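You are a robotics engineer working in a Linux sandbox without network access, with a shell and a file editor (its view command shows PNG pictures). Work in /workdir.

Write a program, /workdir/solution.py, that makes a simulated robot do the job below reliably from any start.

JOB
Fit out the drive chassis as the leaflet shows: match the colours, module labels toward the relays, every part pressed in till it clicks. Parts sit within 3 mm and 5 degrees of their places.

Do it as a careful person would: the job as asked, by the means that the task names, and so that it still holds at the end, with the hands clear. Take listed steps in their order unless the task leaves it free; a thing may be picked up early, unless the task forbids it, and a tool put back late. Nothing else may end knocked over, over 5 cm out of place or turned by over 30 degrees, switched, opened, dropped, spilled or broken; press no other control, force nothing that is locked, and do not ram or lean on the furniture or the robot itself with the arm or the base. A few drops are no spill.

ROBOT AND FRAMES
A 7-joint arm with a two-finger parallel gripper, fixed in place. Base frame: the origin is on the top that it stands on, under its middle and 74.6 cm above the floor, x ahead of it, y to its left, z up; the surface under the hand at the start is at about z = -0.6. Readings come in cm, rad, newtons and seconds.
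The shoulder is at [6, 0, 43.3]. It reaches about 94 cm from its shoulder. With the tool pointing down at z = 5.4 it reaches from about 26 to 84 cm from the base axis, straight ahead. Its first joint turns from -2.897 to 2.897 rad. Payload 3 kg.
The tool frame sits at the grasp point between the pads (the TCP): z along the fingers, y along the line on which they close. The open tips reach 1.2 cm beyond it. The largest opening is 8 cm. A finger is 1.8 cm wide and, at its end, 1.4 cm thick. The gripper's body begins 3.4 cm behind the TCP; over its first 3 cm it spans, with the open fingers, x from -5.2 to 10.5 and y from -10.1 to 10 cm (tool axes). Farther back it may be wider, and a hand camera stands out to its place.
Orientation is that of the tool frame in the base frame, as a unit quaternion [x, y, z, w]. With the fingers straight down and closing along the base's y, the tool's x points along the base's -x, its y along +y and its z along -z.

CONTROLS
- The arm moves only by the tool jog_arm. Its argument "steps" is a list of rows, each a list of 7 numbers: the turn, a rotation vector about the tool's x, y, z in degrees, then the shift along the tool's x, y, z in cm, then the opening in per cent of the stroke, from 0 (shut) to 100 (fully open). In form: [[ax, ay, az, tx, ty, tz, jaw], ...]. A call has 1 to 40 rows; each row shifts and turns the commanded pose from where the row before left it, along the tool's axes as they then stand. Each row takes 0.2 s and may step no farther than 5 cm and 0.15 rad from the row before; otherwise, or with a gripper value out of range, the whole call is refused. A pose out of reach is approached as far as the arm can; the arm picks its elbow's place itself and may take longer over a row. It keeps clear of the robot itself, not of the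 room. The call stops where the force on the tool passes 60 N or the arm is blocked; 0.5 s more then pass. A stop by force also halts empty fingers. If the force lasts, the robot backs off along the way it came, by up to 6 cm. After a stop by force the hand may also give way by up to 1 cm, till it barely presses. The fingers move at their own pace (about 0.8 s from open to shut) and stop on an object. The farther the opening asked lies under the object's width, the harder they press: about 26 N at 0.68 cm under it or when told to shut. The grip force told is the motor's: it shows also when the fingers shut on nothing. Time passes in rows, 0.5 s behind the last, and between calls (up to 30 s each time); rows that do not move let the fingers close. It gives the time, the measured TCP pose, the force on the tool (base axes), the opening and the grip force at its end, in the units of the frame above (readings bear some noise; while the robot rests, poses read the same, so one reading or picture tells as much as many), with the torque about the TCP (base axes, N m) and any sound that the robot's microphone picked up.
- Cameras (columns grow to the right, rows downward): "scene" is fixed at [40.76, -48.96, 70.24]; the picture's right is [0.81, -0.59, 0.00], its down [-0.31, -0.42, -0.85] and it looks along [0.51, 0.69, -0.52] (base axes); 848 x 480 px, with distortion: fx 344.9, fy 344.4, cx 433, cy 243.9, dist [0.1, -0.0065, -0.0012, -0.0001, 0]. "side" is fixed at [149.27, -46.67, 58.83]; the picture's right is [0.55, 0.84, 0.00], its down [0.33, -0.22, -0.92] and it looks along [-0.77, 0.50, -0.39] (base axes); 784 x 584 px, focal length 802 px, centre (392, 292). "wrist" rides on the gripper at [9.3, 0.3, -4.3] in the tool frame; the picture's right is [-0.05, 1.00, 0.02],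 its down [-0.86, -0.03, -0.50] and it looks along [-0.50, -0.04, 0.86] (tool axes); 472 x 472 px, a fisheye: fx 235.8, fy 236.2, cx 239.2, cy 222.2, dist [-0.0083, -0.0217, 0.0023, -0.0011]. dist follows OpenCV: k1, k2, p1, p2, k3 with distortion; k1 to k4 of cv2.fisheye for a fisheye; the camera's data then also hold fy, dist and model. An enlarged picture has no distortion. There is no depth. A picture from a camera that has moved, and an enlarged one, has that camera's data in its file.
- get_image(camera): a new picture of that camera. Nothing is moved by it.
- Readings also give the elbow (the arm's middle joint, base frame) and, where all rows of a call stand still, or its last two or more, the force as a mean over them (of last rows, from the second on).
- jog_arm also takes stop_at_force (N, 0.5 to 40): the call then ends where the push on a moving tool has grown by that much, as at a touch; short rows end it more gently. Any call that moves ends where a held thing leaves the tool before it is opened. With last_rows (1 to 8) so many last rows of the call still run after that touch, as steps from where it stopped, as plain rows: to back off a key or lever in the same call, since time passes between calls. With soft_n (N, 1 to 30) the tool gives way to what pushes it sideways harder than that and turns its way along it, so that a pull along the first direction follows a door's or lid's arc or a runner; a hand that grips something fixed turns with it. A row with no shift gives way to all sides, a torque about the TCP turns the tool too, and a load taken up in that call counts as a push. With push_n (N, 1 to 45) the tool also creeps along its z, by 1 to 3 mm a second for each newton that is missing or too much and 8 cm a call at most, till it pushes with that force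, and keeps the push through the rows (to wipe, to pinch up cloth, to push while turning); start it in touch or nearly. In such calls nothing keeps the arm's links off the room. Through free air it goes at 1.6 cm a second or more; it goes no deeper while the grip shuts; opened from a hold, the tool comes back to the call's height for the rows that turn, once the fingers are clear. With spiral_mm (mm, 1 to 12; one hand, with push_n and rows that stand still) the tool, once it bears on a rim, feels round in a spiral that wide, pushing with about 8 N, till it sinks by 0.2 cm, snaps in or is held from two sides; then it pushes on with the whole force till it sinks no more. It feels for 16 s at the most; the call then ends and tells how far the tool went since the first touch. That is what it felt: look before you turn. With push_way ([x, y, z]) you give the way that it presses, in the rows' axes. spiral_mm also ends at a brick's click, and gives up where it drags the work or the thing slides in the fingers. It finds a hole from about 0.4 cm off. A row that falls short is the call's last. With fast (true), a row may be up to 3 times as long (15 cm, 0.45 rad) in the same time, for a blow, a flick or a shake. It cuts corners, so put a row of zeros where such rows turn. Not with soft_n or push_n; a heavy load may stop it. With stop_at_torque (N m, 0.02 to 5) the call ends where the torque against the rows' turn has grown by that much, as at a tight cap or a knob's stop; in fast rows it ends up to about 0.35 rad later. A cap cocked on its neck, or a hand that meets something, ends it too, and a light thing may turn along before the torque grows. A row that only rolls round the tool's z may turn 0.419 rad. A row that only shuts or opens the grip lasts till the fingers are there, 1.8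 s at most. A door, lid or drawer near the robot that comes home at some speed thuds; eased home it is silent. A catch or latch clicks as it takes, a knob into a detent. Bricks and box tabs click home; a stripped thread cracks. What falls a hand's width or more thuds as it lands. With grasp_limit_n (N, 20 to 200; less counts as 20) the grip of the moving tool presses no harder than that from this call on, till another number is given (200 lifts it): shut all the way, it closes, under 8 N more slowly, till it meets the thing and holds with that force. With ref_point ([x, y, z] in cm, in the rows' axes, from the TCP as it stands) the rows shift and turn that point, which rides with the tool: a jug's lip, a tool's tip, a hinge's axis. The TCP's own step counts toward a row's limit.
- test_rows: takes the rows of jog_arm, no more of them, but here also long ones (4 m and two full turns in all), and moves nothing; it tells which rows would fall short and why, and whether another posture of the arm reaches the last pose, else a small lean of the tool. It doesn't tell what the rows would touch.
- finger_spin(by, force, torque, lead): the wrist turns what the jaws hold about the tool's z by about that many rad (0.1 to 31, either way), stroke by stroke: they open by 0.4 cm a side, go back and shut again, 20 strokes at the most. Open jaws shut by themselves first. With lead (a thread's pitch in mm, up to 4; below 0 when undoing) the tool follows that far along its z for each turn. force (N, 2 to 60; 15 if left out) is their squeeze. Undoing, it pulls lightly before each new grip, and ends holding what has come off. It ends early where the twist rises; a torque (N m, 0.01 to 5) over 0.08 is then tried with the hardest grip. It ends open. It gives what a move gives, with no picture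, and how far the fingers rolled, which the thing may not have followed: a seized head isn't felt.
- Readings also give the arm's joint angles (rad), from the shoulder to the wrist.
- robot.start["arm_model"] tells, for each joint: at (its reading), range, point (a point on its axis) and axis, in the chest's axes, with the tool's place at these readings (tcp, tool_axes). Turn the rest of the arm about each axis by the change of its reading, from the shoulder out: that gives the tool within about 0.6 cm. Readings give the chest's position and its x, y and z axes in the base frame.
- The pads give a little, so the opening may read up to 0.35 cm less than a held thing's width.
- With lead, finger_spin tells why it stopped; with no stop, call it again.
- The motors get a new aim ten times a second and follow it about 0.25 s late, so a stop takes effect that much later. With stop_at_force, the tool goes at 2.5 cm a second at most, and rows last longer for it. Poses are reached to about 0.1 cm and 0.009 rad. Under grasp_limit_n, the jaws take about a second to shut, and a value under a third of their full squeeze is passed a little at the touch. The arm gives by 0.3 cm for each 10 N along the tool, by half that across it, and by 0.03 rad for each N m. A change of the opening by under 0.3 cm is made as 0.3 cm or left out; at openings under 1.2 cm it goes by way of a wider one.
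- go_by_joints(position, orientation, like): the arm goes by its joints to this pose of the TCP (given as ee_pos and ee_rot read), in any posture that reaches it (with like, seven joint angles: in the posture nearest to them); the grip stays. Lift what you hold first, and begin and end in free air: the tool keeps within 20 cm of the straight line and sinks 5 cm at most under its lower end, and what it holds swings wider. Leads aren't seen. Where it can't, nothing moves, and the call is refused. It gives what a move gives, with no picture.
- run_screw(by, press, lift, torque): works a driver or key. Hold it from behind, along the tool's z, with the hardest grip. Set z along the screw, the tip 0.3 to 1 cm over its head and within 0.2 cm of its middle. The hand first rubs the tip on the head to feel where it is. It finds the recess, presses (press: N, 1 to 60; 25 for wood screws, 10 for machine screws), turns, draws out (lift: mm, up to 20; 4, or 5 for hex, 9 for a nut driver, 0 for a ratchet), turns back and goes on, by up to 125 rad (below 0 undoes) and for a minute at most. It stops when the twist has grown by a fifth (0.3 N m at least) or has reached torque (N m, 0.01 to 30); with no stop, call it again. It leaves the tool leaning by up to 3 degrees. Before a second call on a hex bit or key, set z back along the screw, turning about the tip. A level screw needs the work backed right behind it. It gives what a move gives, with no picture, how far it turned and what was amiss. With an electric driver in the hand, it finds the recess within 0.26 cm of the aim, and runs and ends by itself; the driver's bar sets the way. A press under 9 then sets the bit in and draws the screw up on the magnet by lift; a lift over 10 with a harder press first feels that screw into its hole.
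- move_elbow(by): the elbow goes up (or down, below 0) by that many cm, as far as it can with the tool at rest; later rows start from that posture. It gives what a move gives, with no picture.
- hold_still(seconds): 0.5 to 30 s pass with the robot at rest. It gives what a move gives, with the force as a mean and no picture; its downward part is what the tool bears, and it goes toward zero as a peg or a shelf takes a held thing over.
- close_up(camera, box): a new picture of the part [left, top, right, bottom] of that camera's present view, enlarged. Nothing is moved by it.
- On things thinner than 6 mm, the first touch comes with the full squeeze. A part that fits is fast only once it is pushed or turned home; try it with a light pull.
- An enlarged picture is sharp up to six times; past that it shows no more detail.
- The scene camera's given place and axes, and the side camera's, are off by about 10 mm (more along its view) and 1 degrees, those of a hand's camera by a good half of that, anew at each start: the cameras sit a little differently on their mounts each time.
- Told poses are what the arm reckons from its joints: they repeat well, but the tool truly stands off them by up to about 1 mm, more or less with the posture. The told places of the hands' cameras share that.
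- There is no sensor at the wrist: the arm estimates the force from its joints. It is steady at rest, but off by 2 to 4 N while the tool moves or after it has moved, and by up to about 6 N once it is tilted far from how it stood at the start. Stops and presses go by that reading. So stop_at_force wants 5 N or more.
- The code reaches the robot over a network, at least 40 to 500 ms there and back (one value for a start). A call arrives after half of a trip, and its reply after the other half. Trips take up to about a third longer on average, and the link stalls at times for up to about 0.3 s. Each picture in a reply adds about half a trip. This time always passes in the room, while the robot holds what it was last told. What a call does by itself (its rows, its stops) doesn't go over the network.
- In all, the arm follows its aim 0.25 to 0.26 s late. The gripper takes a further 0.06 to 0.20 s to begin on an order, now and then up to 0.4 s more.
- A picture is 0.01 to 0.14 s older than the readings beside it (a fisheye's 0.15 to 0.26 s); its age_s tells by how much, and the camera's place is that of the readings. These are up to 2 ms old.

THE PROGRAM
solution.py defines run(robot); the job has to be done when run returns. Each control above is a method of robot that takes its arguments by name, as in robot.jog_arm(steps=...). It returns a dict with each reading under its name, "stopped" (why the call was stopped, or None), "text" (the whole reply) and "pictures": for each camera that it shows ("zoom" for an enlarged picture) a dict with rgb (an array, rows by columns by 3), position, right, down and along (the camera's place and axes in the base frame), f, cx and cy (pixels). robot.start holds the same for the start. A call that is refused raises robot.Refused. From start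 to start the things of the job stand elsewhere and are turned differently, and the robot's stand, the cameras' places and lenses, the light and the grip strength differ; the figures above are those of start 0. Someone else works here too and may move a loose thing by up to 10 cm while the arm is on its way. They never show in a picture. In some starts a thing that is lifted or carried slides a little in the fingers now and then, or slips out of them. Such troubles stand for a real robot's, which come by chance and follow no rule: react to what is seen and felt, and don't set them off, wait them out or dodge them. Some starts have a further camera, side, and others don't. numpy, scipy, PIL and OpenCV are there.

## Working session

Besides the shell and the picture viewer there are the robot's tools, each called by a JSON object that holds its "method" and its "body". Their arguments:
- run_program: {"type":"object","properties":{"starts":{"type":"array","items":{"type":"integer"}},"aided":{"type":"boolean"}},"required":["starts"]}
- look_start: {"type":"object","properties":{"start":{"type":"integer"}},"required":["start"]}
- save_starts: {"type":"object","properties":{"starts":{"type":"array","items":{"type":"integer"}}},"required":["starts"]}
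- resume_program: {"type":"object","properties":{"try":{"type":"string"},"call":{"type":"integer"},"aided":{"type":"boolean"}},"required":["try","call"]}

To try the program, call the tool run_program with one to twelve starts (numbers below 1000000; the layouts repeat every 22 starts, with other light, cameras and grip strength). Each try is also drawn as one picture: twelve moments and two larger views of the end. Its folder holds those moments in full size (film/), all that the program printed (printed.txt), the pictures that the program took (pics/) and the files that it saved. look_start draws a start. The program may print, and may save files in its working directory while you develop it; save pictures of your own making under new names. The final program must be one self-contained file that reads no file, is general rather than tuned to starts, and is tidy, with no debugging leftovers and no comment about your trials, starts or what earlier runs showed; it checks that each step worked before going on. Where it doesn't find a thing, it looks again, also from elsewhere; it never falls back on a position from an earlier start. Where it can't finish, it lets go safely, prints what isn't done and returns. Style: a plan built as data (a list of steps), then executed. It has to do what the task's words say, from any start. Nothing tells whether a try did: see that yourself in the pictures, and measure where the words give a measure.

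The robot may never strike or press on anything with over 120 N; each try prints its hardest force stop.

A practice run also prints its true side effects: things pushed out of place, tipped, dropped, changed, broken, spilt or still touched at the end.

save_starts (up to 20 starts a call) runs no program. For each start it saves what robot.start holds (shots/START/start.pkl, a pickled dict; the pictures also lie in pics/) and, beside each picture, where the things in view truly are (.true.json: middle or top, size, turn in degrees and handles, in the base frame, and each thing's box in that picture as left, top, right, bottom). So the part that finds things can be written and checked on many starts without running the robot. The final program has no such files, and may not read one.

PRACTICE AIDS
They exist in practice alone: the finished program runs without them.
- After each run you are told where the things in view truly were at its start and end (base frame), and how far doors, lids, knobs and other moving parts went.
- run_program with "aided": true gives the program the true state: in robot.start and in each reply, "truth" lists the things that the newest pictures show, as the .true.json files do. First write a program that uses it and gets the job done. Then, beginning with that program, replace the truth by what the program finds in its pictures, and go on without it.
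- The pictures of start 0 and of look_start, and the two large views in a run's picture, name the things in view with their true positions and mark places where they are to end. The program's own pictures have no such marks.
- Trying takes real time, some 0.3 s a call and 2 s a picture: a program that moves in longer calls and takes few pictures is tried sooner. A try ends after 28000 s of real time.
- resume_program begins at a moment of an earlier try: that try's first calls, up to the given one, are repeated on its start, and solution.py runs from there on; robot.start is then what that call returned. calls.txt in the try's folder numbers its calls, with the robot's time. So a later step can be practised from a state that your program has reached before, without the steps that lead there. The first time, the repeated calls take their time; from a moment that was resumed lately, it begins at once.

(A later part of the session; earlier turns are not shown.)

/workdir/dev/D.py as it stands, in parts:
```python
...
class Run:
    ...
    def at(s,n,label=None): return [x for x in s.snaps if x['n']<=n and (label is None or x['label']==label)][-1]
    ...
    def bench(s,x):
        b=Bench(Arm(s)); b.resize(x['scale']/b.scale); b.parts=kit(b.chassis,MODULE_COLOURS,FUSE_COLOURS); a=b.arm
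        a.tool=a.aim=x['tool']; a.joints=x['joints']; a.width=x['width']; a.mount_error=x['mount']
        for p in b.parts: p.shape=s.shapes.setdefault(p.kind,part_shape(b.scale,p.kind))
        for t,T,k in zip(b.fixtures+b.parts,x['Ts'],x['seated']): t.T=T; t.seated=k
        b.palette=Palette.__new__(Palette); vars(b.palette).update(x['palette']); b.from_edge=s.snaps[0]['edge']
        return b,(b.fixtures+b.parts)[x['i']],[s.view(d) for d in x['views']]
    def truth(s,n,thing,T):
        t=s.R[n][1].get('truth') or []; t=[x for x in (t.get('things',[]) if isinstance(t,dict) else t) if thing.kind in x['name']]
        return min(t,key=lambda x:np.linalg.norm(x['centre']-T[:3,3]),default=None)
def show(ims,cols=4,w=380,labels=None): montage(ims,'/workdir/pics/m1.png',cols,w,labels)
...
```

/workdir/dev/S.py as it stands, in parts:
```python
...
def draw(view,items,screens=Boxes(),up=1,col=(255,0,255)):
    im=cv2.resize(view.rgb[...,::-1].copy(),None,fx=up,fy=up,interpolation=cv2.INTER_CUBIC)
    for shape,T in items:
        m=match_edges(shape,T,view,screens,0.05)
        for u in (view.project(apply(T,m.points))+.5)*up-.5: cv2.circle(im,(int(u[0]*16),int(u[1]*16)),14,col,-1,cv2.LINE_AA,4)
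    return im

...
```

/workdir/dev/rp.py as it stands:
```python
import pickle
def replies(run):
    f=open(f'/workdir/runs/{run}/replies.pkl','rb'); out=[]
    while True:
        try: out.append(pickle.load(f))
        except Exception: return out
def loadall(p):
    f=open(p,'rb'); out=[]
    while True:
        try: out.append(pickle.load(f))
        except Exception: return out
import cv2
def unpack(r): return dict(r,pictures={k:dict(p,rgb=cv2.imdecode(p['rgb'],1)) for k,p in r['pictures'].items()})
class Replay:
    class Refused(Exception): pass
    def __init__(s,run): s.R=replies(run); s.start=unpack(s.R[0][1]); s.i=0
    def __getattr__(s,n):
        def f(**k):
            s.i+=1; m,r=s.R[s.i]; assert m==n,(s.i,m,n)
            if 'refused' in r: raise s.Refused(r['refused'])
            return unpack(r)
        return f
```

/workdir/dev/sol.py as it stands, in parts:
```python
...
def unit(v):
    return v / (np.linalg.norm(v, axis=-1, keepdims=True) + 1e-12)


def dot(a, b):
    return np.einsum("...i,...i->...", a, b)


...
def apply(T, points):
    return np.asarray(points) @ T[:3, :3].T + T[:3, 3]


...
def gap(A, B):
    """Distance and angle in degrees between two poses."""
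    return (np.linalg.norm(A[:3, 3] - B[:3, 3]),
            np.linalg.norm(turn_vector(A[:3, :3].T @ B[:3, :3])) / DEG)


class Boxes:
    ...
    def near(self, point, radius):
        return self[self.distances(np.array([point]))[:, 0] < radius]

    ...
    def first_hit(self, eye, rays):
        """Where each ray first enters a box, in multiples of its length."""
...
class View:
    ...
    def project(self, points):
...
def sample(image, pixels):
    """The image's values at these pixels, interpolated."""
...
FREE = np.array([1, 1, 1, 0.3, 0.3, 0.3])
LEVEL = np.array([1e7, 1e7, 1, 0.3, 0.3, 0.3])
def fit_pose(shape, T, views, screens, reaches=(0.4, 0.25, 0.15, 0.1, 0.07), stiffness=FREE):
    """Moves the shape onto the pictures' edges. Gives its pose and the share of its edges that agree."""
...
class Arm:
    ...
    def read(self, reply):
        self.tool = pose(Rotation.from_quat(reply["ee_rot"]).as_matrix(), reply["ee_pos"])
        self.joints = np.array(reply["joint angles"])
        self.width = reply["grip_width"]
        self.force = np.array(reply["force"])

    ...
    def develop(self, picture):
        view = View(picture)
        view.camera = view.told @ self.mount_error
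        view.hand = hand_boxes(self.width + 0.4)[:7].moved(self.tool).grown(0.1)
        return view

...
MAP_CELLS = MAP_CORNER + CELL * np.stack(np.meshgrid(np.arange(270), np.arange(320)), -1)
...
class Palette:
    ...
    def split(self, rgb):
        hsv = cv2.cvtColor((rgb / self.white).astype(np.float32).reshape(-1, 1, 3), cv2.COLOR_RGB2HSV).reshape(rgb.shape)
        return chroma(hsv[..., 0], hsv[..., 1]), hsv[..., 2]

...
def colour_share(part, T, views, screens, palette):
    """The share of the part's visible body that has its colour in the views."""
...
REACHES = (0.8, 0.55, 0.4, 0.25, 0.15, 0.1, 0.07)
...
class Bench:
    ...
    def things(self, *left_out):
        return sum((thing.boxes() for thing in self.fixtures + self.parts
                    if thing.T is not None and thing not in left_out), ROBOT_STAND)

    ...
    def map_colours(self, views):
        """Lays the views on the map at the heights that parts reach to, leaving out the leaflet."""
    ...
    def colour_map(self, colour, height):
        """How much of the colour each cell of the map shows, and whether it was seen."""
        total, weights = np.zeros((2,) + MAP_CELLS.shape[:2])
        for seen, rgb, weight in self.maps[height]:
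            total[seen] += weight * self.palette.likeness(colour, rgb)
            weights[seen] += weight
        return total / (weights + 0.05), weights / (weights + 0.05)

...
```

View /workdir/pics/m1.png

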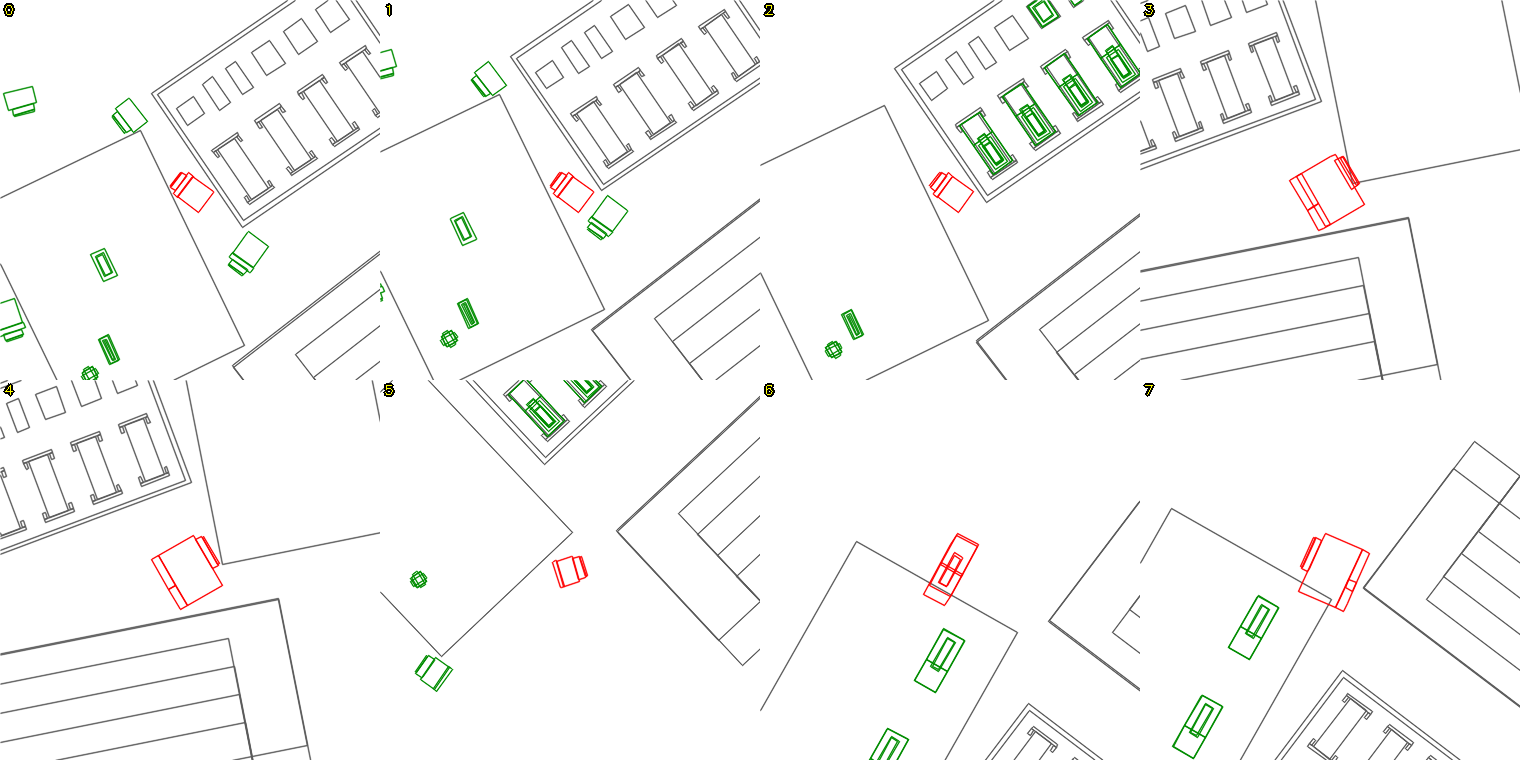

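```bash
cd /workdir/dev && for r in /workdir/runs/01[56]*; do echo -n "$(basename $r | cut -c10-): "; for t in "module tray" "plug tray" "drive chassis" leaflet; do echo -n "$(grep -c "truth.*$t" $r/log.txt) "; done; echo -n "| "; done; echo; ./lg 016_start142 1750 2660 '\. (jog|hol|go_)|truth|sight|refit|None$' | cut -c1-140 | head -70
```

```text
111: 0 0 2 1 | 116: 0 0 3 2 | 117: 0 0 2 1 | 119: 0 0 2 1 | 132: 0 0 2 1 | 134: 0 0 2 1 | 135: 0 0 2 1 | 136: 0 0 2 1 | 137: 0 0 2 1 | 140: 0 0 2 1 | 142: 0 0 2 1 | 144: 0 0 3 1 | 146: 0 0 3 1 | 147: 0 0 2 1 | 151: 0 0 6 1 | 153: 0 0 3 1 | 
[1752] let go at [ 58.49 -22.96 2.56] up[ 1. 0. -0.] in holder [-29.77 -3.72 -5.6 ] click False
[1754] PLAN orange plug y-30/+60 o1.6 w3.19>stand:7 tcp[1.09 0. 0.68] to[ 58.5 -23. 3.11] 2090
[1773] measure 0.95 d[ 0. -0.01 -0.02] r[-0.3 0.3 0.1] [ 58.48 -23.03 11.62] up[-0.01 0. 1. ]
[1775] measure 0.95 d[-0.01 0.01 -0.01] r[0.1 0.3 0.3] [ 58.52 -22.99 5.44] up[-0. -0. 1.]
[1779] let go at [ 58.51 -23.02 3.01] up[-0. -0. 1.] in holder [-29.83 -3.74 -5.15] click False
[1781] PLAN orange plug x+0/+0 o1.6 w1.60>seat:1 tcp[0. 0. 1.37] to[52.11 6.26 8.15] 2119
[1795] SETBACK stopped in row 4: the held thing left the tool; the commanded pose is now the measured one
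orange plug: stopped in row 4: the held thing left the tool; the commanded pose is now the measured one
[1797] let go at [ 58.6 -23.08 8.41] up[-0. 0. 1.] in holder [-29.89 -3.83 0.26] click False
[1805] INSPECT orange plug [ 58.6 -23.08 2.76] 0.86 [ 61.03 -23.07 3.29] up[ 0.01 1. -0. ]
[1805] PLAN orange plug x-30/+60 o1.6 w1.60>stand:7 tcp[0. 0.79 0.68] to[ 58.5 -23. 3.11] 2137
[1822] SETBACK the held thing left the tool; the commanded pose is now the measured one
orange plug: the held thing left the tool; the commanded pose is now the measured one
[1824] let go at [ 57.72 -21.51 16.26] up[-0.67 0.5 0.55] in holder [-28.25 -3.09 8.13] click False
[1880] INSPECT orange plug [ 59.5 -11. 2.77] 0.9 [ 60.18 -11.4 2.57] up[1. 0.01 0. ]
[1880] PLAN orange plug y-29/+60 o1.6 w3.19>stand:8 tcp[1.09 0. 0.68] to[ 58.5 -23. 3.11] 2196
[1898] measure 0.95 d[ 0.04 -0.03 0.18] r[ 0. -3.2 0.4] [ 58.4 -22.8 11.48] up[ 0.06 -0. 1. ]
[1900] measure 0.95 d[-0.01 -0. 0.03] r[0.1 0.1 0.3] [ 58.45 -22.91 5.4 ] up[ 0. -0.01 1. ]
[1904] let go at [ 58.48 -22.99 3.1 ] up[-0. -0. 1.] in holder [-29.8 -3.72 -5.06] click False
[1906] PLAN orange plug x+0/+0 o1.6 w1.60>seat:1 tcp[0. 0. 1.37] to[52.11 6.26 8.15] 2225
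[1923] measure 0.87 d[ 0.01 -0.01 0. ] r[ 0.1 0.2 -1.9] [52.09 6.27 13.16] up[ 0. -0.01 1. ]
[1926] measure 0.87 d[ 0.01 0.05 -0.01] r[-0.3 -0.9 -0.1] [52.1 6.3 10.62] up[-0. 0.02 1. ]
[1936] push True True peak 15.2 left -0.08
[1937] let go at [52.15 6.27 8.15] up[-0. 0.01 1. ] in holder [ 0.03 -0.04 -0.08] click True
[1940] CHECK orange plug True 0.96
[1940] PLAN yellow plug y-29/+60 o1.6 w3.19>stand:9 tcp[1.09 0. 0.68] to[ 58.5 -23. 3.11] 2258
[1961] measure 0.95 d[ 0. -0.04 0.06] r[-0.8 -1.1 -0.3] [ 58.5 -22.94 11.58] up[0.02 0.01 1. ]
[1963] measure 0.95 d[-0. 0.04 0.01] r[ 0.6 -0.1 0.6] [ 58.52 -22.98 5.51] up[ 0. -0.01 1. ]
[1967] let go at [ 58.48 -23. 3.03] up[-0. -0.01 1. ] in holder [-35.4 -3.72 -5.13] click False
[1969] PLAN yellow plug x+0/+0 o1.6 w1.60>seat:1 tcp[0. 0. 1.37] to[51.61 11.82 8.15] 2290
[1986] measure 0.93 d[ 0.11 0.01 -0.02] r[-0.1 -0.6 -2.1] [51.52 11.83 13.13] up[-0. 0.01 1. ]
[1989] measure 0.88 d[-0.07 0.04 0.03] r[0. 0.3 0.1] [51.67 11.79 10.55] up[-0. -0. 1.]
[2002] push True True peak 26.1 left -0.09
[2003] let go at [51.62 11.85 8.14] up[-0. 0.01 1. ] in holder [ 0.06 -0.04 -0.09] click True
[2006] CHECK yellow plug True 0.95
[2006] PLAN relay K1 x+0/+0 o1.6 w2.19>seat:1 tcp[0. 0. 0.96] to[62.3 0.97 3.49] 2330
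[2022] SETBACK it can't be made out in the fingers
relay K1: it can't be made out in the fingers
[2026] measure 0.75 d[ 0.02 -0.05 -0.05] r[0.1 0.8 0.2] [62.34 1. 17.08] up[ 0. -0.01 1. ]
[2026] PLAN relay K1 x+0/+0 o1.6 w2.19>seat:5 tcp[-0.05 0.05 0.89] to[62.3 0.97 3.49] 2368
[2029] SETBACK it can't be made out in the fingers
relay K1: it can't be made out in the fingers
[2039] let go at [51.76 27.83 3.14] up[-0.01 -0.03 1. ] in holder [27.78 8.1 -0.35] click True
[2093] INSPECT relay K1 [51.76 27.83 3.14] 0.81 [51.74 27.94 3.06] up[ 0. -0.01 1. ]
[2093] PLAN relay K1 x+7/+7 o1.6 w2.19>seat:1 tcp[0. 0.04 1.62] to[62.3 0.97 3.49] 2445
[2108] measure 0.97 d[ 0.03 -0. -0.06] r[-0.1 -0.1 -0. ] [62.26 1.01 12.1 ] up[-0. 0. 1.]
[2111] measure 0.96 d[-0.03 0.01 0.03] r[0. 1.1 0.1] [62.36 1.01 5.93] up[ 0. -0.01 1. ]
[2124] push True True peak 23.3 left -0.02
[2125] let go at [62.35 1. 3.49] up[-0. -0. 1.] in holder [ 0.02 -0.02 -0.02] click True
[2128] CHECK relay K1 True 0.89
[2128] PLAN relay K2 x+1/+0 o1.6 w2.19>seat:2 tcp[0. 0. 2.29] to[61.95 5.14 3.51] 2494
[2144] measure 0.51 d[-0.06 -0.06 -0.05] r[ 1.8 1.6 -0.5] [61.87 5.22 12.06] up[-0.03 0.03 1. ]
[2147] SETBACK it can't be made out in the fingers
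relay K2: it can't be made out in the fingers
[2151] SETBACK it can't be made out in the fingers
relay K2: it can't be made out in the fingers
[2161] let go at [51.02 39.85 3.03] up[-0.02 0.05 1. ] in holder [35.62 7.71 -0.51] click True
[2345] INSPECT relay K2 [35. 44. 0.87] 0.7 [36.05 44.66 0.8 ] up[ 1. 0. -0.02]
[2345] DRAG relay K2 5.1 ('[36.05 44.66 3.05] up[ 0. 0. -1.]', array([-1.54, 4.23, 0. ]))
[2425] INSPECT relay K2 [50.5 39. 2.77] 0.85 [50.94 39.86 3.04] up[0. 0.02 1. ]
[2425] PLAN relay K2 x+1/+0 o1.6 w2.19>seat:2 tcp[0. 0. 2.29] to[61.9 5.18 3.54] 2809
[2440] measure 0.97 d[ 0.01 0.01 -0.05] r[ 0.2 -0.2 -1. ] [61.97 5.14 12.08] up[ 0. -0.01 1. ]
[2443] measure 0.81 d[ 0.02 -0.02 -0. ] r[0.2 1. 0.3] [61.93 5.12 5.84] up[-0. 0.01 1. ]
[2461] push True True peak 34.8 left -0.00
[2462] let go at [61.89 5.14 3.51] up[-0. -0.01 1. ] in holder [-0. 0.05 -0. ] click True
[2465] CHECK relay K2 True 0.84
[2624] SETBACK it wasn't found
relay K3: it wasn't found
```

```bash
cd /workdir/dev && export OMP_NUM_THREADS=1 OPENBLAS_NUM_THREADS=1 && cat > a1.py <<'E'
from D import *
import re,os
ims=[]
for d in sorted(glob.glob('/workdir/runs/01[56]*')):
    nm=os.path.basename(d); ev=re.findall(r"\[(\d+)\] SETBACK it (can't be made|doesn't lie)",open(d+'/log.txt').read())
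    if not ev: continue
    r=Run(nm); last=-99
    for n,w in ev:
        n=int(n)
        if n-last<30: continue
        last=n
        x=r.at(n); b,p,vs=r.bench(x); T=x['T']; sc=b.things(p).near(T[:3,3],30)
        T2,a=fit_pose(p.shape,T,vs,sc,REACHES[3:],FREE if 'made' in w else LEVEL); c=colour_share(p,T2,vs,sc,b.palette)
        body=p.shape.skin[p.shape.paint=='body']; pts=apply(T2,body[:,:3]); v=vs[-1]
        ok=(dot(body[:,3:]@T2[:3,:3].T,unit(v.eye-pts))>.3)&((sc+v.hand).first_hit(v.eye,pts-v.eye)>1)
        t,val=b.palette.split(np.median(sample(v.rgb,v.project(pts[ok])),0)) if ok.any() else (0,0)
        print(len(ims),nm[-3:],n,w,p.name,'agree %.2f col %.2f'%(a,c),np.round(gap(T,T2),2),'hue %.0f sat %.2f val %.2f'%(np.angle(t,1)%360,abs(t),val),'tray %.0f %.2f'%(np.angle(b.palette.tints['tray'][0],1)%360,abs(b.palette.tints['tray'][0])))
        ims.append(draw(v,[(p.shape,T2)],sc))
show(ims[:18],6,250)
E
python3 a1.py
```

```text
0 111 759 doesn't lie relay K1 agree 0.45 col 0.62 [0.13 1.32] hue 188 sat 0.20 val 0.56 tray 212 0.40
1 117 183 can't be made white module agree 0.35 col 0.87 [0.12 1.  ] hue 230 sat 0.07 val 0.58 tray 213 0.41
2 132 779 doesn't lie white plug agree 0.40 col 0.42 [0.28 3.49] hue 163 sat 0.22 val 0.67 tray 213 0.43
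3 132 1583 doesn't lie blue fuse agree 0.34 col 0.21 [0.1  0.45] hue 224 sat 0.57 val 0.93 tray 213 0.43
4 135 419 can't be made white plug agree 0.78 col 0.01 [0.03 0.91] hue 164 sat 0.08 val 0.25 tray 211 0.42
5 135 513 can't be made white plug agree 0.48 col 0.42 [0.1  2.57] hue 93 sat 0.09 val 0.27 tray 211 0.42
6 135 592 can't be made white plug agree 0.76 col 0.03 [0.07 1.44] hue 169 sat 0.18 val 0.27 tray 211 0.42
7 135 675 can't be made white plug agree 0.77 col 0.00 [0.02 1.65] hue 190 sat 0.26 val 0.22 tray 211 0.42
8 135 1287 doesn't lie white plug agree 0.00 col 0.00 [0.01 0.07] hue 162 sat 0.42 val 0.50 tray 211 0.42
9 136 1318 can't be made blue fuse agree 0.93 col 0.17 [0.03 0.18] hue 229 sat 0.65 val 0.18 tray 211 0.43
10 137 916 doesn't lie relay K3 agree 0.02 col 0.02 [0.03 0.15] hue 211 sat 0.43 val 0.66 tray 212 0.42
11 137 1210 doesn't lie blue fuse agree 0.25 col 0.00 [0.08 1.11] hue 215 sat 0.44 val 0.53 tray 212 0.42
12 140 715 doesn't lie relay K2 agree 0.22 col 0.55 [0.19 0.12] hue 214 sat 0.37 val 0.54 tray 215 0.42
13 142 2022 can't be made relay K1 agree 0.95 col 0.24 [0.07 0.4 ] hue 187 sat 0.19 val 0.40 tray 209 0.44
14 142 2147 can't be made relay K2 agree 0.94 col 0.18 [0.05 2.09] hue 183 sat 0.21 val 0.41 tray 209 0.44
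15 142 5459 can't be made relay K2 agree 0.94 col 0.16 [0.03 1.26] hue 184 sat 0.21 val 0.46 tray 209 0.44
16 142 5739 can't be made relay K2 agree 0.58 col 0.21 [0.1  1.93] hue 186 sat 0.28 val 0.33 tray 209 0.44
17 146 555 doesn't lie orange plug agree 0.32 col 0.56 [0.15 1.16] hue 35 sat 0.29 val 0.42 tray 215 0.41
18 146 699 doesn't lie teal plug agree 0.50 col 0.57 [0.23 2.55] hue 194 sat 0.39 val 0.37 tray 215 0.41
19 146 1062 doesn't lie blue fuse agree 0.96 col 0.26 [0.08 0.57] hue 227 sat 0.42 val 0.91 tray 215 0.41
20 153 777 doesn't lie orange plug agree 0.50 col 0.29 [0.08 5.19] hue 34 sat 0.46 val 0.45 tray 211 0.41
```

View /workdir/pics/m1.png

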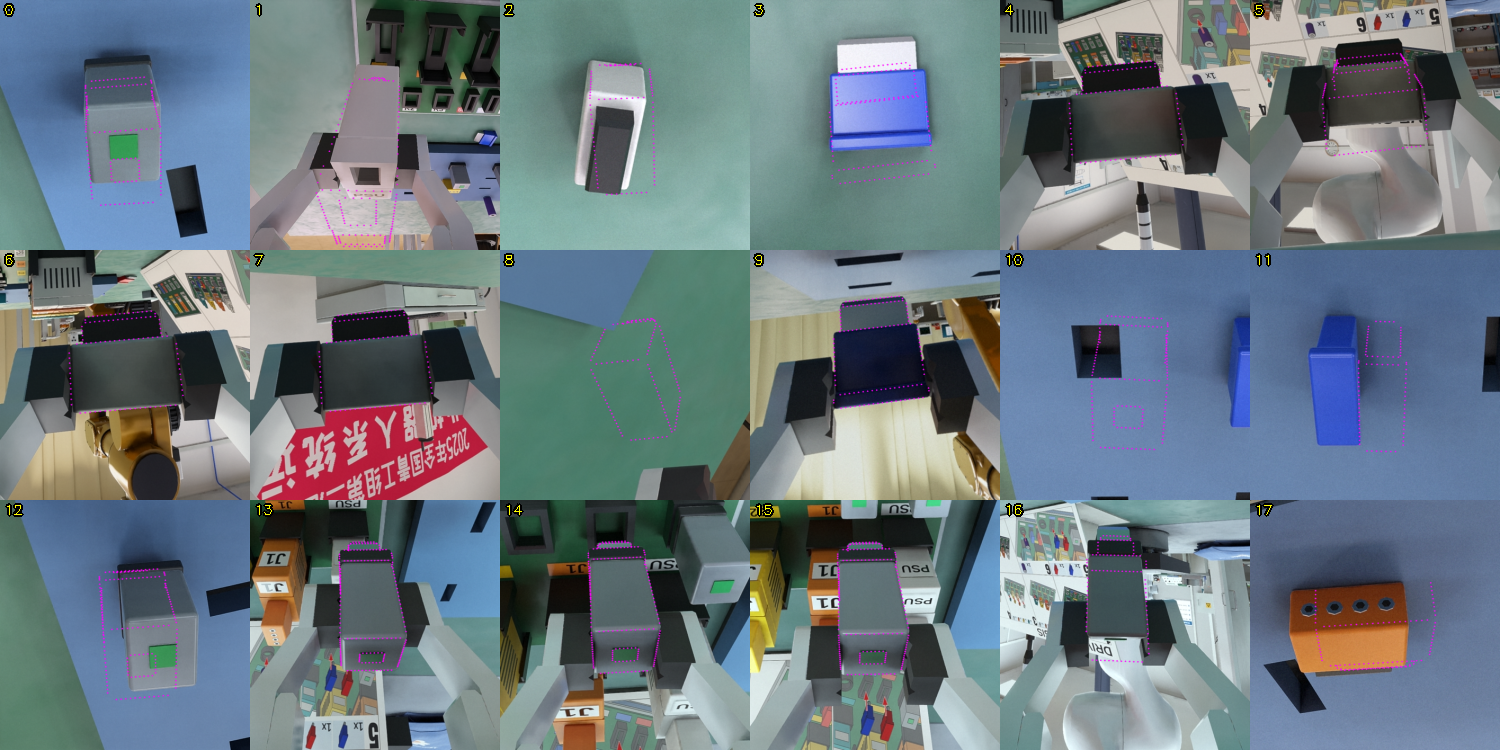

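```bash
cd /workdir/dev && export OMP_NUM_THREADS=1 OPENBLAS_NUM_THREADS=1 && grep "truth.*relay" /workdir/runs/016_start142/log.txt | head -3;  ./lg 016_start142 0 2624 | grep "INSPECT relay" | awk '{$2="";$3=""; print}' | cut -c1-70 | sed 's/None//; s/  */ /g' | paste - - - | head -24; ./lg 016_start142 2345 2380 'hol|go_' | head -24; cat > a1.py <<'E'
from D import *
r=Run('016_start142'); x=r.at(2425); b,p,vs=r.bench(x)
print({k:(round(np.angle(v[0],1)%360),round(abs(v[0]),2)) for k,v in b.palette.tints.items() if k in('mat','tray')},b.palette.white)
a=b.arm; views=[]
for n in range(1,50):
    m,rep=r.R[n]
    if 'ee_pos' in rep: a.read(rep)
    if m in('get_image','close_up') and len(views)<24: views.append(a.develop(list(unpack(rep)['pictures'].values())[0]))
b.map_colours(views)
tot=np.zeros(MAP_CELLS.shape[:2]+(3,)); w=np.zeros(MAP_CELLS.shape[:2])
for seen,rgb,wt in b.maps[2.4]: tot[seen]+=rgb*wt[:,None]; w[seen]+=wt
c=np.s_[100:290,60:250]
ims=[(tot/(w[...,None]+1e-6))[c][...,::-1].astype(np.uint8)]+[np.dstack([255*b.colour_map('grey',h)[0][c]]*3).astype(np.uint8) for h in (1.3,3.6)]
show(ims,3,500)
E
python3 a1.py
```

```text
[0]    truth plug-in relay (51.9, 28.0, 3.1) -86.0 0
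[0]    truth plug-in relay (51.0, 39.9, 3.1) -86.0 0
[0]    truth plug-in relay (36.1, 44.7, 0.9) 36.0 91
[160] K1 [67. 33. 0.87] 0.27 	[169] K1 [35. 44. 0.87] 0.75 	[178] K1 [50.5 28. 2.77] 0.96 [51.81 27.93 3.06] up[-0.01 -0.01 1. ]
[184] K2 [67. 33. 0.87] 0.16 	[193] K2 [35. 44. 0.87] 0.67 	[202] K2 [50.5 39. 2.77] 0.87 [51. 39.86 3.05] up[0.01 0.02 1. ]
[208] K3 [67. 33. 0.87] 0.27 	[217] K3 [35. 44. 0.87] 0.61 	[224] K3 [ 92.5 -39.5 0.87] 0.0 
[230] K3 [92. 11. 0.87] 0.21 	[2093] K1 [51.76 27.83 3.14] 0.81 [51.74 27.94 3.06] up[ 0. -0.01 1.	[2215] K2 [51.02 39.85 3.03] 0.64 
[2268] K2 [50.5 39.5 2.77] 0.61 	[2277] K2 [35. 44. 0.87] 0.66 	[2283] K2 [51.5 28. 2.77] 0.06 
[2289] K2 [58. 40.5 2.77] 0.03 	[2300] K2 [ 91. -35. 2.77] 0.01 	[2336] K2 [50.5 40. 2.77] 0.59 
[2345] K2 [35. 44. 0.87] 0.7 [36.05 44.66 0.8 ] up[ 1. 0. -0.02]	[2364] K2 [34.63 48.49 0.78] 0.66 	[2416] K2 [33.5 48. 0.87] 0.66 
[2425] K2 [50.5 39. 2.77] 0.85 [50.94 39.86 3.04] up[0. 0.02 1. ]	[2517] K3 [33.5 48. 0.87] 0.67 	[2524] K3 [ 91. -34. 2.77] 0.06 
[2531] K3 [ 91. -28.5 2.77] 0.16 	[2537] K3 [91.5 -1.5 0.87] 0.07 	[2543] K3 [ 58. -11.5 2.77] 0.0 
[2577] K3 [33.5 48. 0.87] 0.64 	[2587] K3 [ 57.5 -11.5 2.77] 0.0 	[2594] K3 [58.5 28. 2.77] 0.01 
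[2600] K3 [ 53. -55.5 2.77] 0.16 	[2606] K3 [ 43. -57.5 0.87] 0.15 	[2612] K3 [ 62. -56. 2.77] 0.2 
[2618] K3 [ 38. -57. 0.87] 0.17 	[2624] K3 [91.5 11.5 0.87] 0.09 	
[2345] INSPECT relay K2 [35. 44. 0.87] 0.7 [36.05 44.66 0.8 ] up[ 1. 0. -0.02]
[2345] DRAG relay K2 5.1 ('[36.05 44.66 3.05] up[ 0. 0. -1.]', array([-1.54, 4.23, 0. ]))
[2346] . jog 1 [26.58 42.96 12.88] F [-1. -0. 2.] w 0.0 48 
[2350] sight 0.76 d[-0.03 0.03 -0.02] r[-0. 0. -0.1]
[2351] . jog 13 12 [36.06 44.68 4.99] F [-2. 0. 2.] w 0.0 48 
[2352] . jog 23 7 [36.1 44.74 3.13] F [-1. -0. 1.] w 0.0 48 stopped in row 21: touch
[2353] truth plug-in relay (34.6, 48.9, 0.9) 36.0 90
[2353] . jog 13 7 [34.64 48.92 3.12] F [ 1. -3. 6.] w 0.0 48 
[2354] truth plug-in relay (34.7, 48.9, 0.9) 36.0 91
[2354] . jog 6 [34.63 48.83 4.85] F [0. 1. 0.] w 0.0 48 
[2355] . jog 6 [34.57 48.84 10.82] F [-1. 0. 2.] w 0.0 48 
[2364] INSPECT relay K2 [34.63 48.49 0.78] 0.66 None
{'mat': (179, np.float32(0.23)), 'tray': (209, np.float32(0.44))} [261.518 249.297 254.185]
```

View /workdir/pics/m1.png

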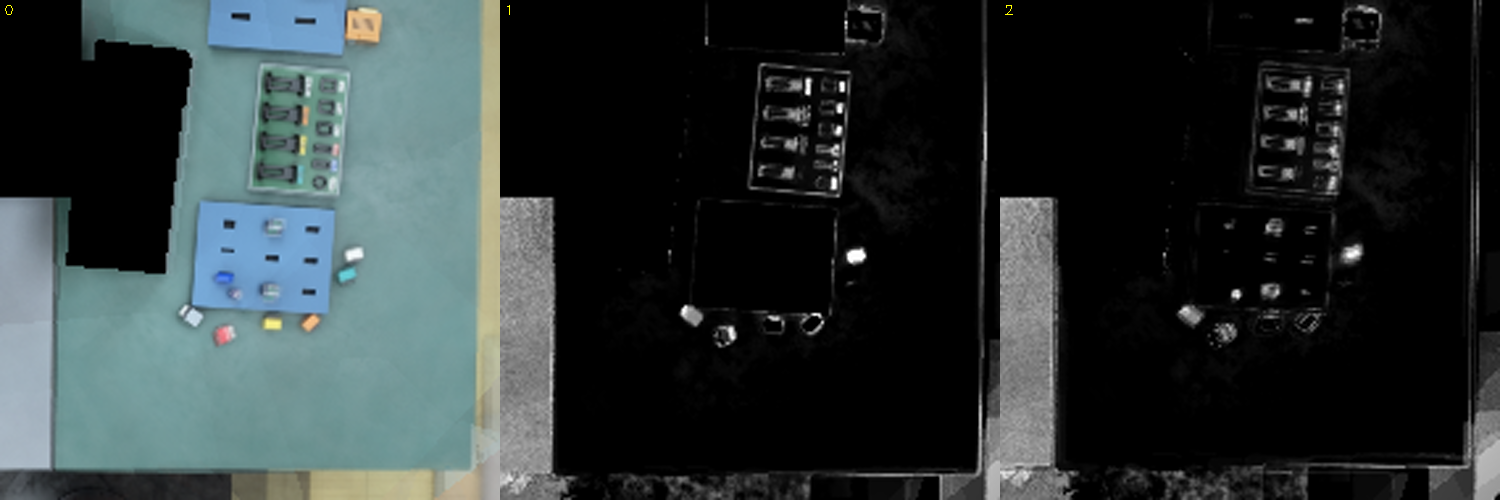

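```bash
cd /workdir/dev && export W=135; ./lg 016_start132 212 223 'hol|go_|truth' | tail -8; echo; ./lg 016_start132 1047 1070 'hol|go_|jog|truth'; echo; ./lg 016_start134 1279 1283 truth; echo; ./lg 016_start147 700 722 'hol|go_' | grep -v refit | tail -14; echo; ./lg 016_start153 755 758; echo; ./lg 016_start144 1528 1529
```

```text
[212] . jog 1 [70.38 1.75 13.43] F [-0. 1. -0.] w 7.99 0 
[219] sight 0.96 d[-0.04 -0. -0.01] r[-0. -0. 0.2]
[220] . jog 14 12 [ 9.77 35.21 3.97] F [-0. 1. 0.] w 7.99 0 
[221] sight 0.79 d[-0.01 0. 0.01] r[-0. -0. -0.]
[222] . jog 1 [ 9.79 35.22 3.64] F [ 0. 1. -1.] w 7.99 0 
[223] . jog 9 8 [ 9.73 35.26 2.26] F [0. 1. 2.] w 7.99 0 stopped in row 9: touch
[223] SETBACK the fingers met something
white module: the fingers met something

[1047] INSPECT teal plug [73.21 -4.02 0.15] 0.91 [73.15 -4.32 0.12] up[ 1. 0.01 -0.01]
[1047] PLAN teal plug y-30/+60 o1.6 w3.11>stand:10 tcp[1.08 0. 1.73] to[ 61.5 -12.5 0.57] 1571
[1048] SETBACK the arm can't get there
teal plug: the arm can't get there
[1057] INSPECT teal plug [73.15 -4.32 0.12] 0.92 [73.16 -4.31 0.17] up[ 1. 0.01 -0. ]
[1057] PLAN teal plug y-30/+60 o1.6 w3.11>stand:13 tcp[0.87 0. 1.73] to[ 61.5 -12.5 0.57] 1581
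[1058] SETBACK the arm can't get there
teal plug: the arm can't get there
[1067] INSPECT teal plug [73.16 -4.31 0.17] 0.92 [73.16 -4.29 0.12] up[ 1. 0.01 -0.01]
[1067] PLAN teal plug y+0/+0 o1.6 w3.11>lie:14 tcp[0.91 0. 0.53] to[ 61.5 -12.5 0.04] 1590

[1279] . jog 1 [47. 45.66 4.52] F [-3. -5. 48.] w 1.56 49 
[1280] . jog 7 [47.01 45.68 4.52] F [ 0. -1. 3.] w 1.56 48 
[1280] push False False peak 47.5 left 0.47
[1281] . jog 5 15 [47.03 45.64 4.67] F [-1. 1. 2.] w 1.53 50 stopped in row 3: touch
[1281] SETBACK stopped in row 3: the force on the tool changed by as much as was asked; the commanded pose now lies on the row's line, 
battery: stopped in row 3: the force on the tool changed by as much as was asked; the commanded pose now lies on the row's line, as far
[1282] . hol 0 [47.02 45.65 4.67] F [-1. 2. 1.] w 1.53 49 
[1283] . jog 6 [47.03 45.58 6.52] F [ 1. 0. -3.] w 1.53 49 

[701] . jog 1 [53.95 9.47 14.56] F [-0. -1. 1.] w 4.79 0 
[706] sight 0.91 d[ 0.03 -0.01 0.06] r[-0. 0. 0.1]
[707] truth teal terminal plug (66.2, 36.2, 0.8) -171.0 90
[707] . jog 17 12 [63.65 41.57 3.28] F [ 0. -1. 2.] w 4.79 0 
[708] sight 0.6 d[-0.05 -0.01 -0.13] r[-0. -0. 0.2]
[709] . jog 2 [63.64 41.59 2.83] F [ 0. -1. 3.] w 4.79 0 
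[710] . jog 6 8 [63.62 41.57 1.52] F [ 0. -0. 2.] w 4.79 0 
[711] . jog 1 [63.62 41.57 1.52] F [ 0. -0. 2.] w 0.0 34 
[712] . jog 1 [63.62 41.57 1.51] F [ 0. -0. 2.] w 4.82 0 
[712] SETBACK the grip didn't take
teal plug: the grip didn't take
[714] . jog 5 [63.6 41.58 3.49] F [-0. -1. 0.] w 4.82 0 
[715] . jog 7 [63.63 41.56 11.54] F [-0. -2. 1.] w 4.82 0 
[721] INSPECT teal plug [63.13 41.58 0.62] 0.0 None

[755] . jog 1 [54.91 32.02 9.43] F [-6. -2. 18.] w 1.4 40 
[756] . jog 1 [54.91 32.02 9.43] F [-6. -1. 23.] w 1.4 39 
[757] . jog 2 [54.9 32.01 9.44] F [-3. 3. 4.] w 1.4 39 
[757] push False False peak 22.6 left 0.93
[757] SETBACK it didn't come down where it should
orange plug: it didn't come down where it should
[758] . hol 0 [54.89 32.01 9.44] F [-3. 3. 4.] w 1.4 39 

[1528] INSPECT relay K3 [24.02 48.64 0.74] 0.87 [23.54 48.33 0.72] up[ 1. -0.02 -0.03]
[1528] PLAN relay K3 y+1/+0 o1.6 w2.72>lie:14 tcp[0.8 0. 1.31] to[58.5 20.5 2.64] 2086
[1529] . jog 1 [15.9 51.05 13.12] F [-1. 1. -1.] w 4.36 0 
[1529] SETBACK the arm can't get there
relay K3: the arm can't get there
```

```bash
cd /workdir/dev && export W=125; ./lg 016_start153 640 800 'hol|go_|jog|truth|sight' | head -32; ./lg 016_start153 690 720 | grep truth | tail -4; echo; ./lg 016_start134 1240 1310 'hol|go_|jog|truth|sight'; ./lg 016_start134 1262 1280 | cut -c1-70| paste - - ; echo;  ./lg 016_start147 600 712 | grep -E "teal (plug|term)" | tail -5; ./lg 016_start132 212 260 'hol|go_|jog|truth' | head -8
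```

```text
[653] measure 0.9 d[-0.09 0.02 0.04] r[-0.9 -1.7 -1.1] [63. -1.98 11.75] up[0.03 0.02 1. ]
[655] measure 0.92 d[-0.05 0.01 0.03] r[-0.8 -0.4 -1.2] [63. -1.96 5.18] up[0.01 0.03 1. ]
[660] measure 0.93 d[0.01 0.03 0.01] r[-0.5 0. -0.5] [62.89 -2.05 5.25] up[0. 0.01 1. ]
[665] measure 0.87 d[ 0.06 -0.04 -0.05] r[-0.2 1. -0.5] [63.01 -1.99 5.27] up[-0.02 0.01 1. ]
[671] PLAN orange plug x+0/+0 o1.6 w1.48>seat:1 tcp[0. 0. 1.33] to[54.62 31.45 7.58] 986
[689] measure 0.78 d[-0.21 0.05 0.03] r[ -1.1 -15.1 -2.9] [54.6 31.69 12.54] up[ 0.01 -0.26 0.97]
[690] refit orange module 0.98 d[ 0.02 0.07 -0.04] r[-0. 0. -0.2]
[692] measure 0.85 d[ 0.24 0.03 -0.26] r[-0.5 -7.5 -0. ] [54.65 31.39 10.34] up[-0. -0.13 0.99]
[693] refit orange module 0.98 d[ 0.01 -0.01 0.02] r[-0. 0. 0.]
[701] push False False peak 20.5 left 0.81
[703] measure 0.87 d[ 0.07 -0. -0.07] r[-0.3 -1.6 -0.5] [54.61 31.51 10.07] up[ 0.01 -0.02 1. ]
[704] refit orange module 0.86 d[0. 0. 0.] r[-0. 0. 0.]
[712] push False False peak 21.4 left 0.98
[714] measure 0.84 d[ 0.04 -0.04 -0.04] r[ 0.4 -0.8 -0.1] [54.62 31.46 9.99] up[-0.01 -0.01 1. ]
[715] refit orange module 0.91 d[ 0.01 -0. 0.02] r[-0. 0. 0.1]
[723] push False False peak 21.2 left 1.04
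[725] measure 0.83 d[ 0.01 0.01 -0.02] r[-0.2 -0.7 0.4] [54.71 31.61 9.95] up[-0. -0.02 1. ]
[726] refit orange module 0.95 d[0. 0. 0.] r[-0. 0. -0.]
[735] push False False peak 23.0 left 1.04
[737] measure 0.87 d[0. 0.01 0.01] r[ 0.1 -0.3 -0.1] [54.71 31.35 9.94] up[ 0. -0.01 1. ]
[738] refit orange module 0.95 d[-0. -0. 0.01] r[-0. 0. -0.1]
[746] push False False peak 19.6 left 1.04
[748] measure 0.86 d[-0.03 -0.02 0.07] r[-0.3 0.3 -0.1] [54.51 31.51 9.98] up[0.01 0.01 1. ]
[749] refit orange module 0.95 d[ 0. -0. 0.01] r[-0. 0. -0.1]
[757] push False False peak 22.6 left 0.93
[757] SETBACK it didn't come down where it should
orange plug: it didn't come down where it should
[761] measure 0.87 d[ 0.03 -0.07 -0.06] r[1.4 0.2 0.5] [54.89 31.52 13.51] up[-0.03 0.01 1. ]
[761] PLAN orange plug x+25/+25 o1.6 w1.48>stand:7 tcp[ 0.03 -0.48 0.82] to[63. -2. 2.82] 1094
[764] measure 0.83 d[-0.11 0.05 0.08] r[-1. -0.4 -0.2] [63.11 -1.93 11.18] up[ 0.02 -0.01 1. ]
[766] measure 0.83 d[ 0.05 0.01 -0.05] r[-0.2 -0.1 -0.1] [62.99 -1.93 5.3 ] up[ 0. -0.01 1. ]
[772] PLAN orange plug x+0/+0 o1.6 w1.48>seat:2 tcp[0. 0. 1.33] to[54.66 31.5 7.61] 1112
[716] truth orange terminal plug (54.7, 32.0, 9.6) 176.0 155
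[717] truth orange terminal plug (54.7, 32.0, 9.2) 176.0 155
[718] truth orange terminal plug (54.7, 32.1, 8.9) 176.0 155
[719] truth orange terminal plug (54.7, 32.1, 8.9) 176.0 156

[1240] CHECK blue fuse True 0.95
[1240] PLAN battery y-1/+0 o1.6 w1.67>seat:2 tcp[0. 0. 1.5] to[46.29 45.83 2.67] 1907
[1257] measure 0.86 d[-0.14 -0.03 0.05] r[-2.3 4.2 -0.6] [46.08 45.91 11.11] up[0.08 0.03 1. ]
[1258] refit chassis 0.87 d[0.06 0.01 0.04] r[0. 0. 0.]
[1260] measure 0.89 d[-0.17 -0.01 -0.04] r[-1.3 11.4 -0.2] [46.22 45.83 5.23] up[0.16 0.12 0.98]
[1261] refit chassis 0.85 d[-0.01 0. -0.03] r[-0. 0. -0.]
[1280] push False False peak 47.5 left 0.47
[1281] SETBACK stopped in row 3: the force on the tool changed by as much as was asked; the commanded pose now lies on the ro
battery: stopped in row 3: the force on the tool changed by as much as was asked; the commanded pose now lies on the row's li
[1285] measure 0.87 d[-0. -0.03 -0.06] r[ 1.2 2. -0.5] [46.28 45.75 11.23] up[0.01 0.04 1. ]
[1285] PLAN battery y-16/-17 o1.6 w1.67>stand:8 tcp[0.65 0.44 1.28] to[57. 26.5 3. ] 1984
[1288] measure 0.88 d[ 0.01 0.04 -0.04] r[-0.8 -0.1 0.3] [57.05 26.46 11.52] up[ 0.01 -0.01 1. ]
[1290] measure 0.89 d[ 0.04 -0.01 0.03] r[ 0.4 1.2 -0.3] [57.01 26.48 5.39] up[0.01 0.02 1. ]
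[1296] PLAN battery x+7/+7 o1.6 w1.67>seat:2 tcp[0.02 0.03 1.49] to[46.34 45.84 2.69] 1997
[1262] truth clock battery (46.7, 45.8, 4.5) -160.0 15	[1262] . jog 6 [47.01 45.74 5.74] F [-1. -1. -5.] w 1.56 49 
[1263] truth blue flat fuse (44.0, 43.4, 2.7) 47.0 0	[1263] truth clock battery (46.8, 45.7, 4.1) -160.0 15
[1263] . jog 2 [47.1 45.71 5.43] F [ 0. -2. -3.] w 1.56 49 	[1264] truth clock battery (46.7, 45.8, 3.4) -160.0 15
[1264] . jog 17 7 [47.06 45.73 4.7 ] F [ 1. -2. -1.] w 1.56 48 stopped	[1265] . jog 1 [47.06 45.74 4.7 ] F [-3. -4. 4.] w 1.56 49 
[1266] . jog 1 [47.06 45.73 4.7 ] F [-3. -4. 10.] w 1.56 49 	[1267] . jog 1 [47.06 45.73 4.7 ] F [-2. -5. 14.] w 1.56 49 
[1268] truth white power module (27.9, 38.8, 4.2) 46.0 0	[1268] truth clock battery (46.7, 45.7, 3.4) -160.0 15
[1268] . jog 1 [47.06 45.72 4.69] F [-3. -4. 18.] w 1.56 49 	[1269] . jog 1 [47.05 45.72 4.68] F [-2. -5. 20.] w 1.56 49 
[1270] . jog 1 [47.04 45.71 4.67] F [-1. -4. 23.] w 1.56 49 	[1271] . jog 1 [47.04 45.71 4.67] F [-2. -5. 25.] w 1.56 49 
[1272] . jog 1 [47.03 45.7 4.65] F [-2. -4. 28.] w 1.56 49 	[1273] truth clock battery (46.7, 45.7, 3.3) -161.0 15
[1273] . jog 1 [47.01 45.66 4.53] F [-1. -4. 29.] w 1.56 49 	[1274] . jog 1 [47.01 45.66 4.53] F [-1. -2. 30.] w 1.56 49 
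[1275] . jog 1 [47.01 45.66 4.52] F [-1. -3. 34.] w 1.56 49 	[1276] . jog 1 [47.01 45.66 4.52] F [-2. -4. 37.] w 1.56 49 
[1277] truth clock battery (46.7, 45.7, 3.3) -160.0 15	[1277] . jog 1 [47. 45.65 4.52] F [-1. -3. 40.] w 1.56 50 
[1278] . jog 1 [47. 45.65 4.52] F [-2. -4. 42.] w 1.56 49 	[1279] . jog 1 [47. 45.66 4.52] F [-3. -5. 48.] w 1.56 49 
[1280] . jog 7 [47.01 45.68 4.52] F [ 0. -1. 3.] w 1.56 48 	[1280] push False False peak 47.5 left 0.47

[700] PLAN teal plug y+0/+0 o1.6 w3.20>lie:13 tcp[0.92 0. 0.53] to[ 57. -18.5 2.72] 1142
[707] truth teal terminal plug (66.2, 36.2, 0.8) -171.0 90
teal plug: the grip didn't take
[219] sight 0.96 d[-0.04 -0. -0.01] r[-0. -0. 0.2]
[221] sight 0.79 d[-0.01 0. 0.01] r[-0. -0. -0.]
[223] SETBACK the fingers met something
white module: the fingers met something
[235] INSPECT white module [10.72 35.08 0.6 ] 0.0 None
```

```bash
cd /workdir/dev && export OMP_NUM_THREADS=1 OPENBLAS_NUM_THREADS=1 W=125; ./lg 016_start153 0 690 | grep -E "orange (plug|term)|^\[6[3-8].\] sight" | head -32 | cut -c1-100 | sed 's/orange terminal plug//' | paste - -; cat > a1.py <<'E'
from D import *
r=Run('016_start153'); ims=[]
xs=[x for x in r.snaps if x['i']==9 and x['n']<693 and x['label'] in('sight','measure')]
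for x in xs[:4]+xs[-4:]:
    b,p,vs=r.bench(x); ims.append(draw(vs[-1],[(p.shape,x['T'])]))
show(ims,4,380)
E
python3 a1.py
```

```text
[0] truth  (57.9, 39.7, 0.5) -88.0 90	[100] INSPECT orange plug [57.5 39.5 0.82] 0.96 [57.79 40.38 0.42] up[ 1. -0.01 -0. ]
[611] PLAN orange plug y+14/+15 o1.6 w2.97>lie:14 tcp[1.08 0. 0.95] to[63. -2. 2.31] 900	[620] truth  (58.0, 39.7, 0.5) -1.0 90
[621] truth  (57.9, 39.6, 2.4) 19.0 90	[622] truth  (57.9, 39.7, 11.0) 10.0 90
[623] truth  (65.2, 19.4, 11.3) -44.0 81	[624] truth  (63.7, -2.0, 13.0) 123.0 90
[625] truth  (63.8, -1.9, 11.0) 125.0 90	[626] truth  (63.8, -2.0, 11.0) 123.0 90
[628] truth  (63.9, -1.9, 4.7) 0.0 77	[630] truth  (63.8, -1.9, 4.0) 2.0 76
[631] truth  (63.8, -2.0, 3.8) 2.0 76	[632] truth  (63.8, -2.0, 2.5) 2.0 76
[633] truth  (63.6, -2.0, 2.4) -3.0 90	[635] PLAN orange plug y-30/+60 o1.6 w2.97>stand:7 tcp[1.05 0. 0.66] to[63. -2. 2.82] 934
[640] sight 0.71 d[-0.16 -0.02 -0.2 ] r[-0. 0. 1.2]	[642] sight 0.73 d[-0.13 -0.01 0.15] r[-0. -0. -0.3]
[645] truth  (63.6, -2.0, 2.4) 0.0 90	[646] truth  (63.6, -2.0, 4.4) -2.0 90
[647] truth  (63.5, -2.0, 10.9) 7.0 90	[648] truth  (63.5, -2.0, 17.5) -22.0 90
[649] truth  (62.2, -2.6, 16.6) 75.0 114	[650] truth  (63.0, -1.9, 18.7) 60.0 179
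[651] truth  (63.1, -1.9, 12.6) 60.0 179	[652] truth  (63.0, -1.9, 12.6) 60.0 179
[654] truth  (63.1, -1.9, 6.1) 60.0 179	[656] truth  (63.0, -1.9, 5.4) 60.0 178
[657] truth  (63.1, -1.9, 5.2) 60.0 178	[658] truth  (63.0, -1.9, 3.3) 60.0 177
[659] truth  (63.0, -2.0, 6.2) 60.0 177	[660] truth  (62.9, -2.0, 6.2) 60.0 177
```

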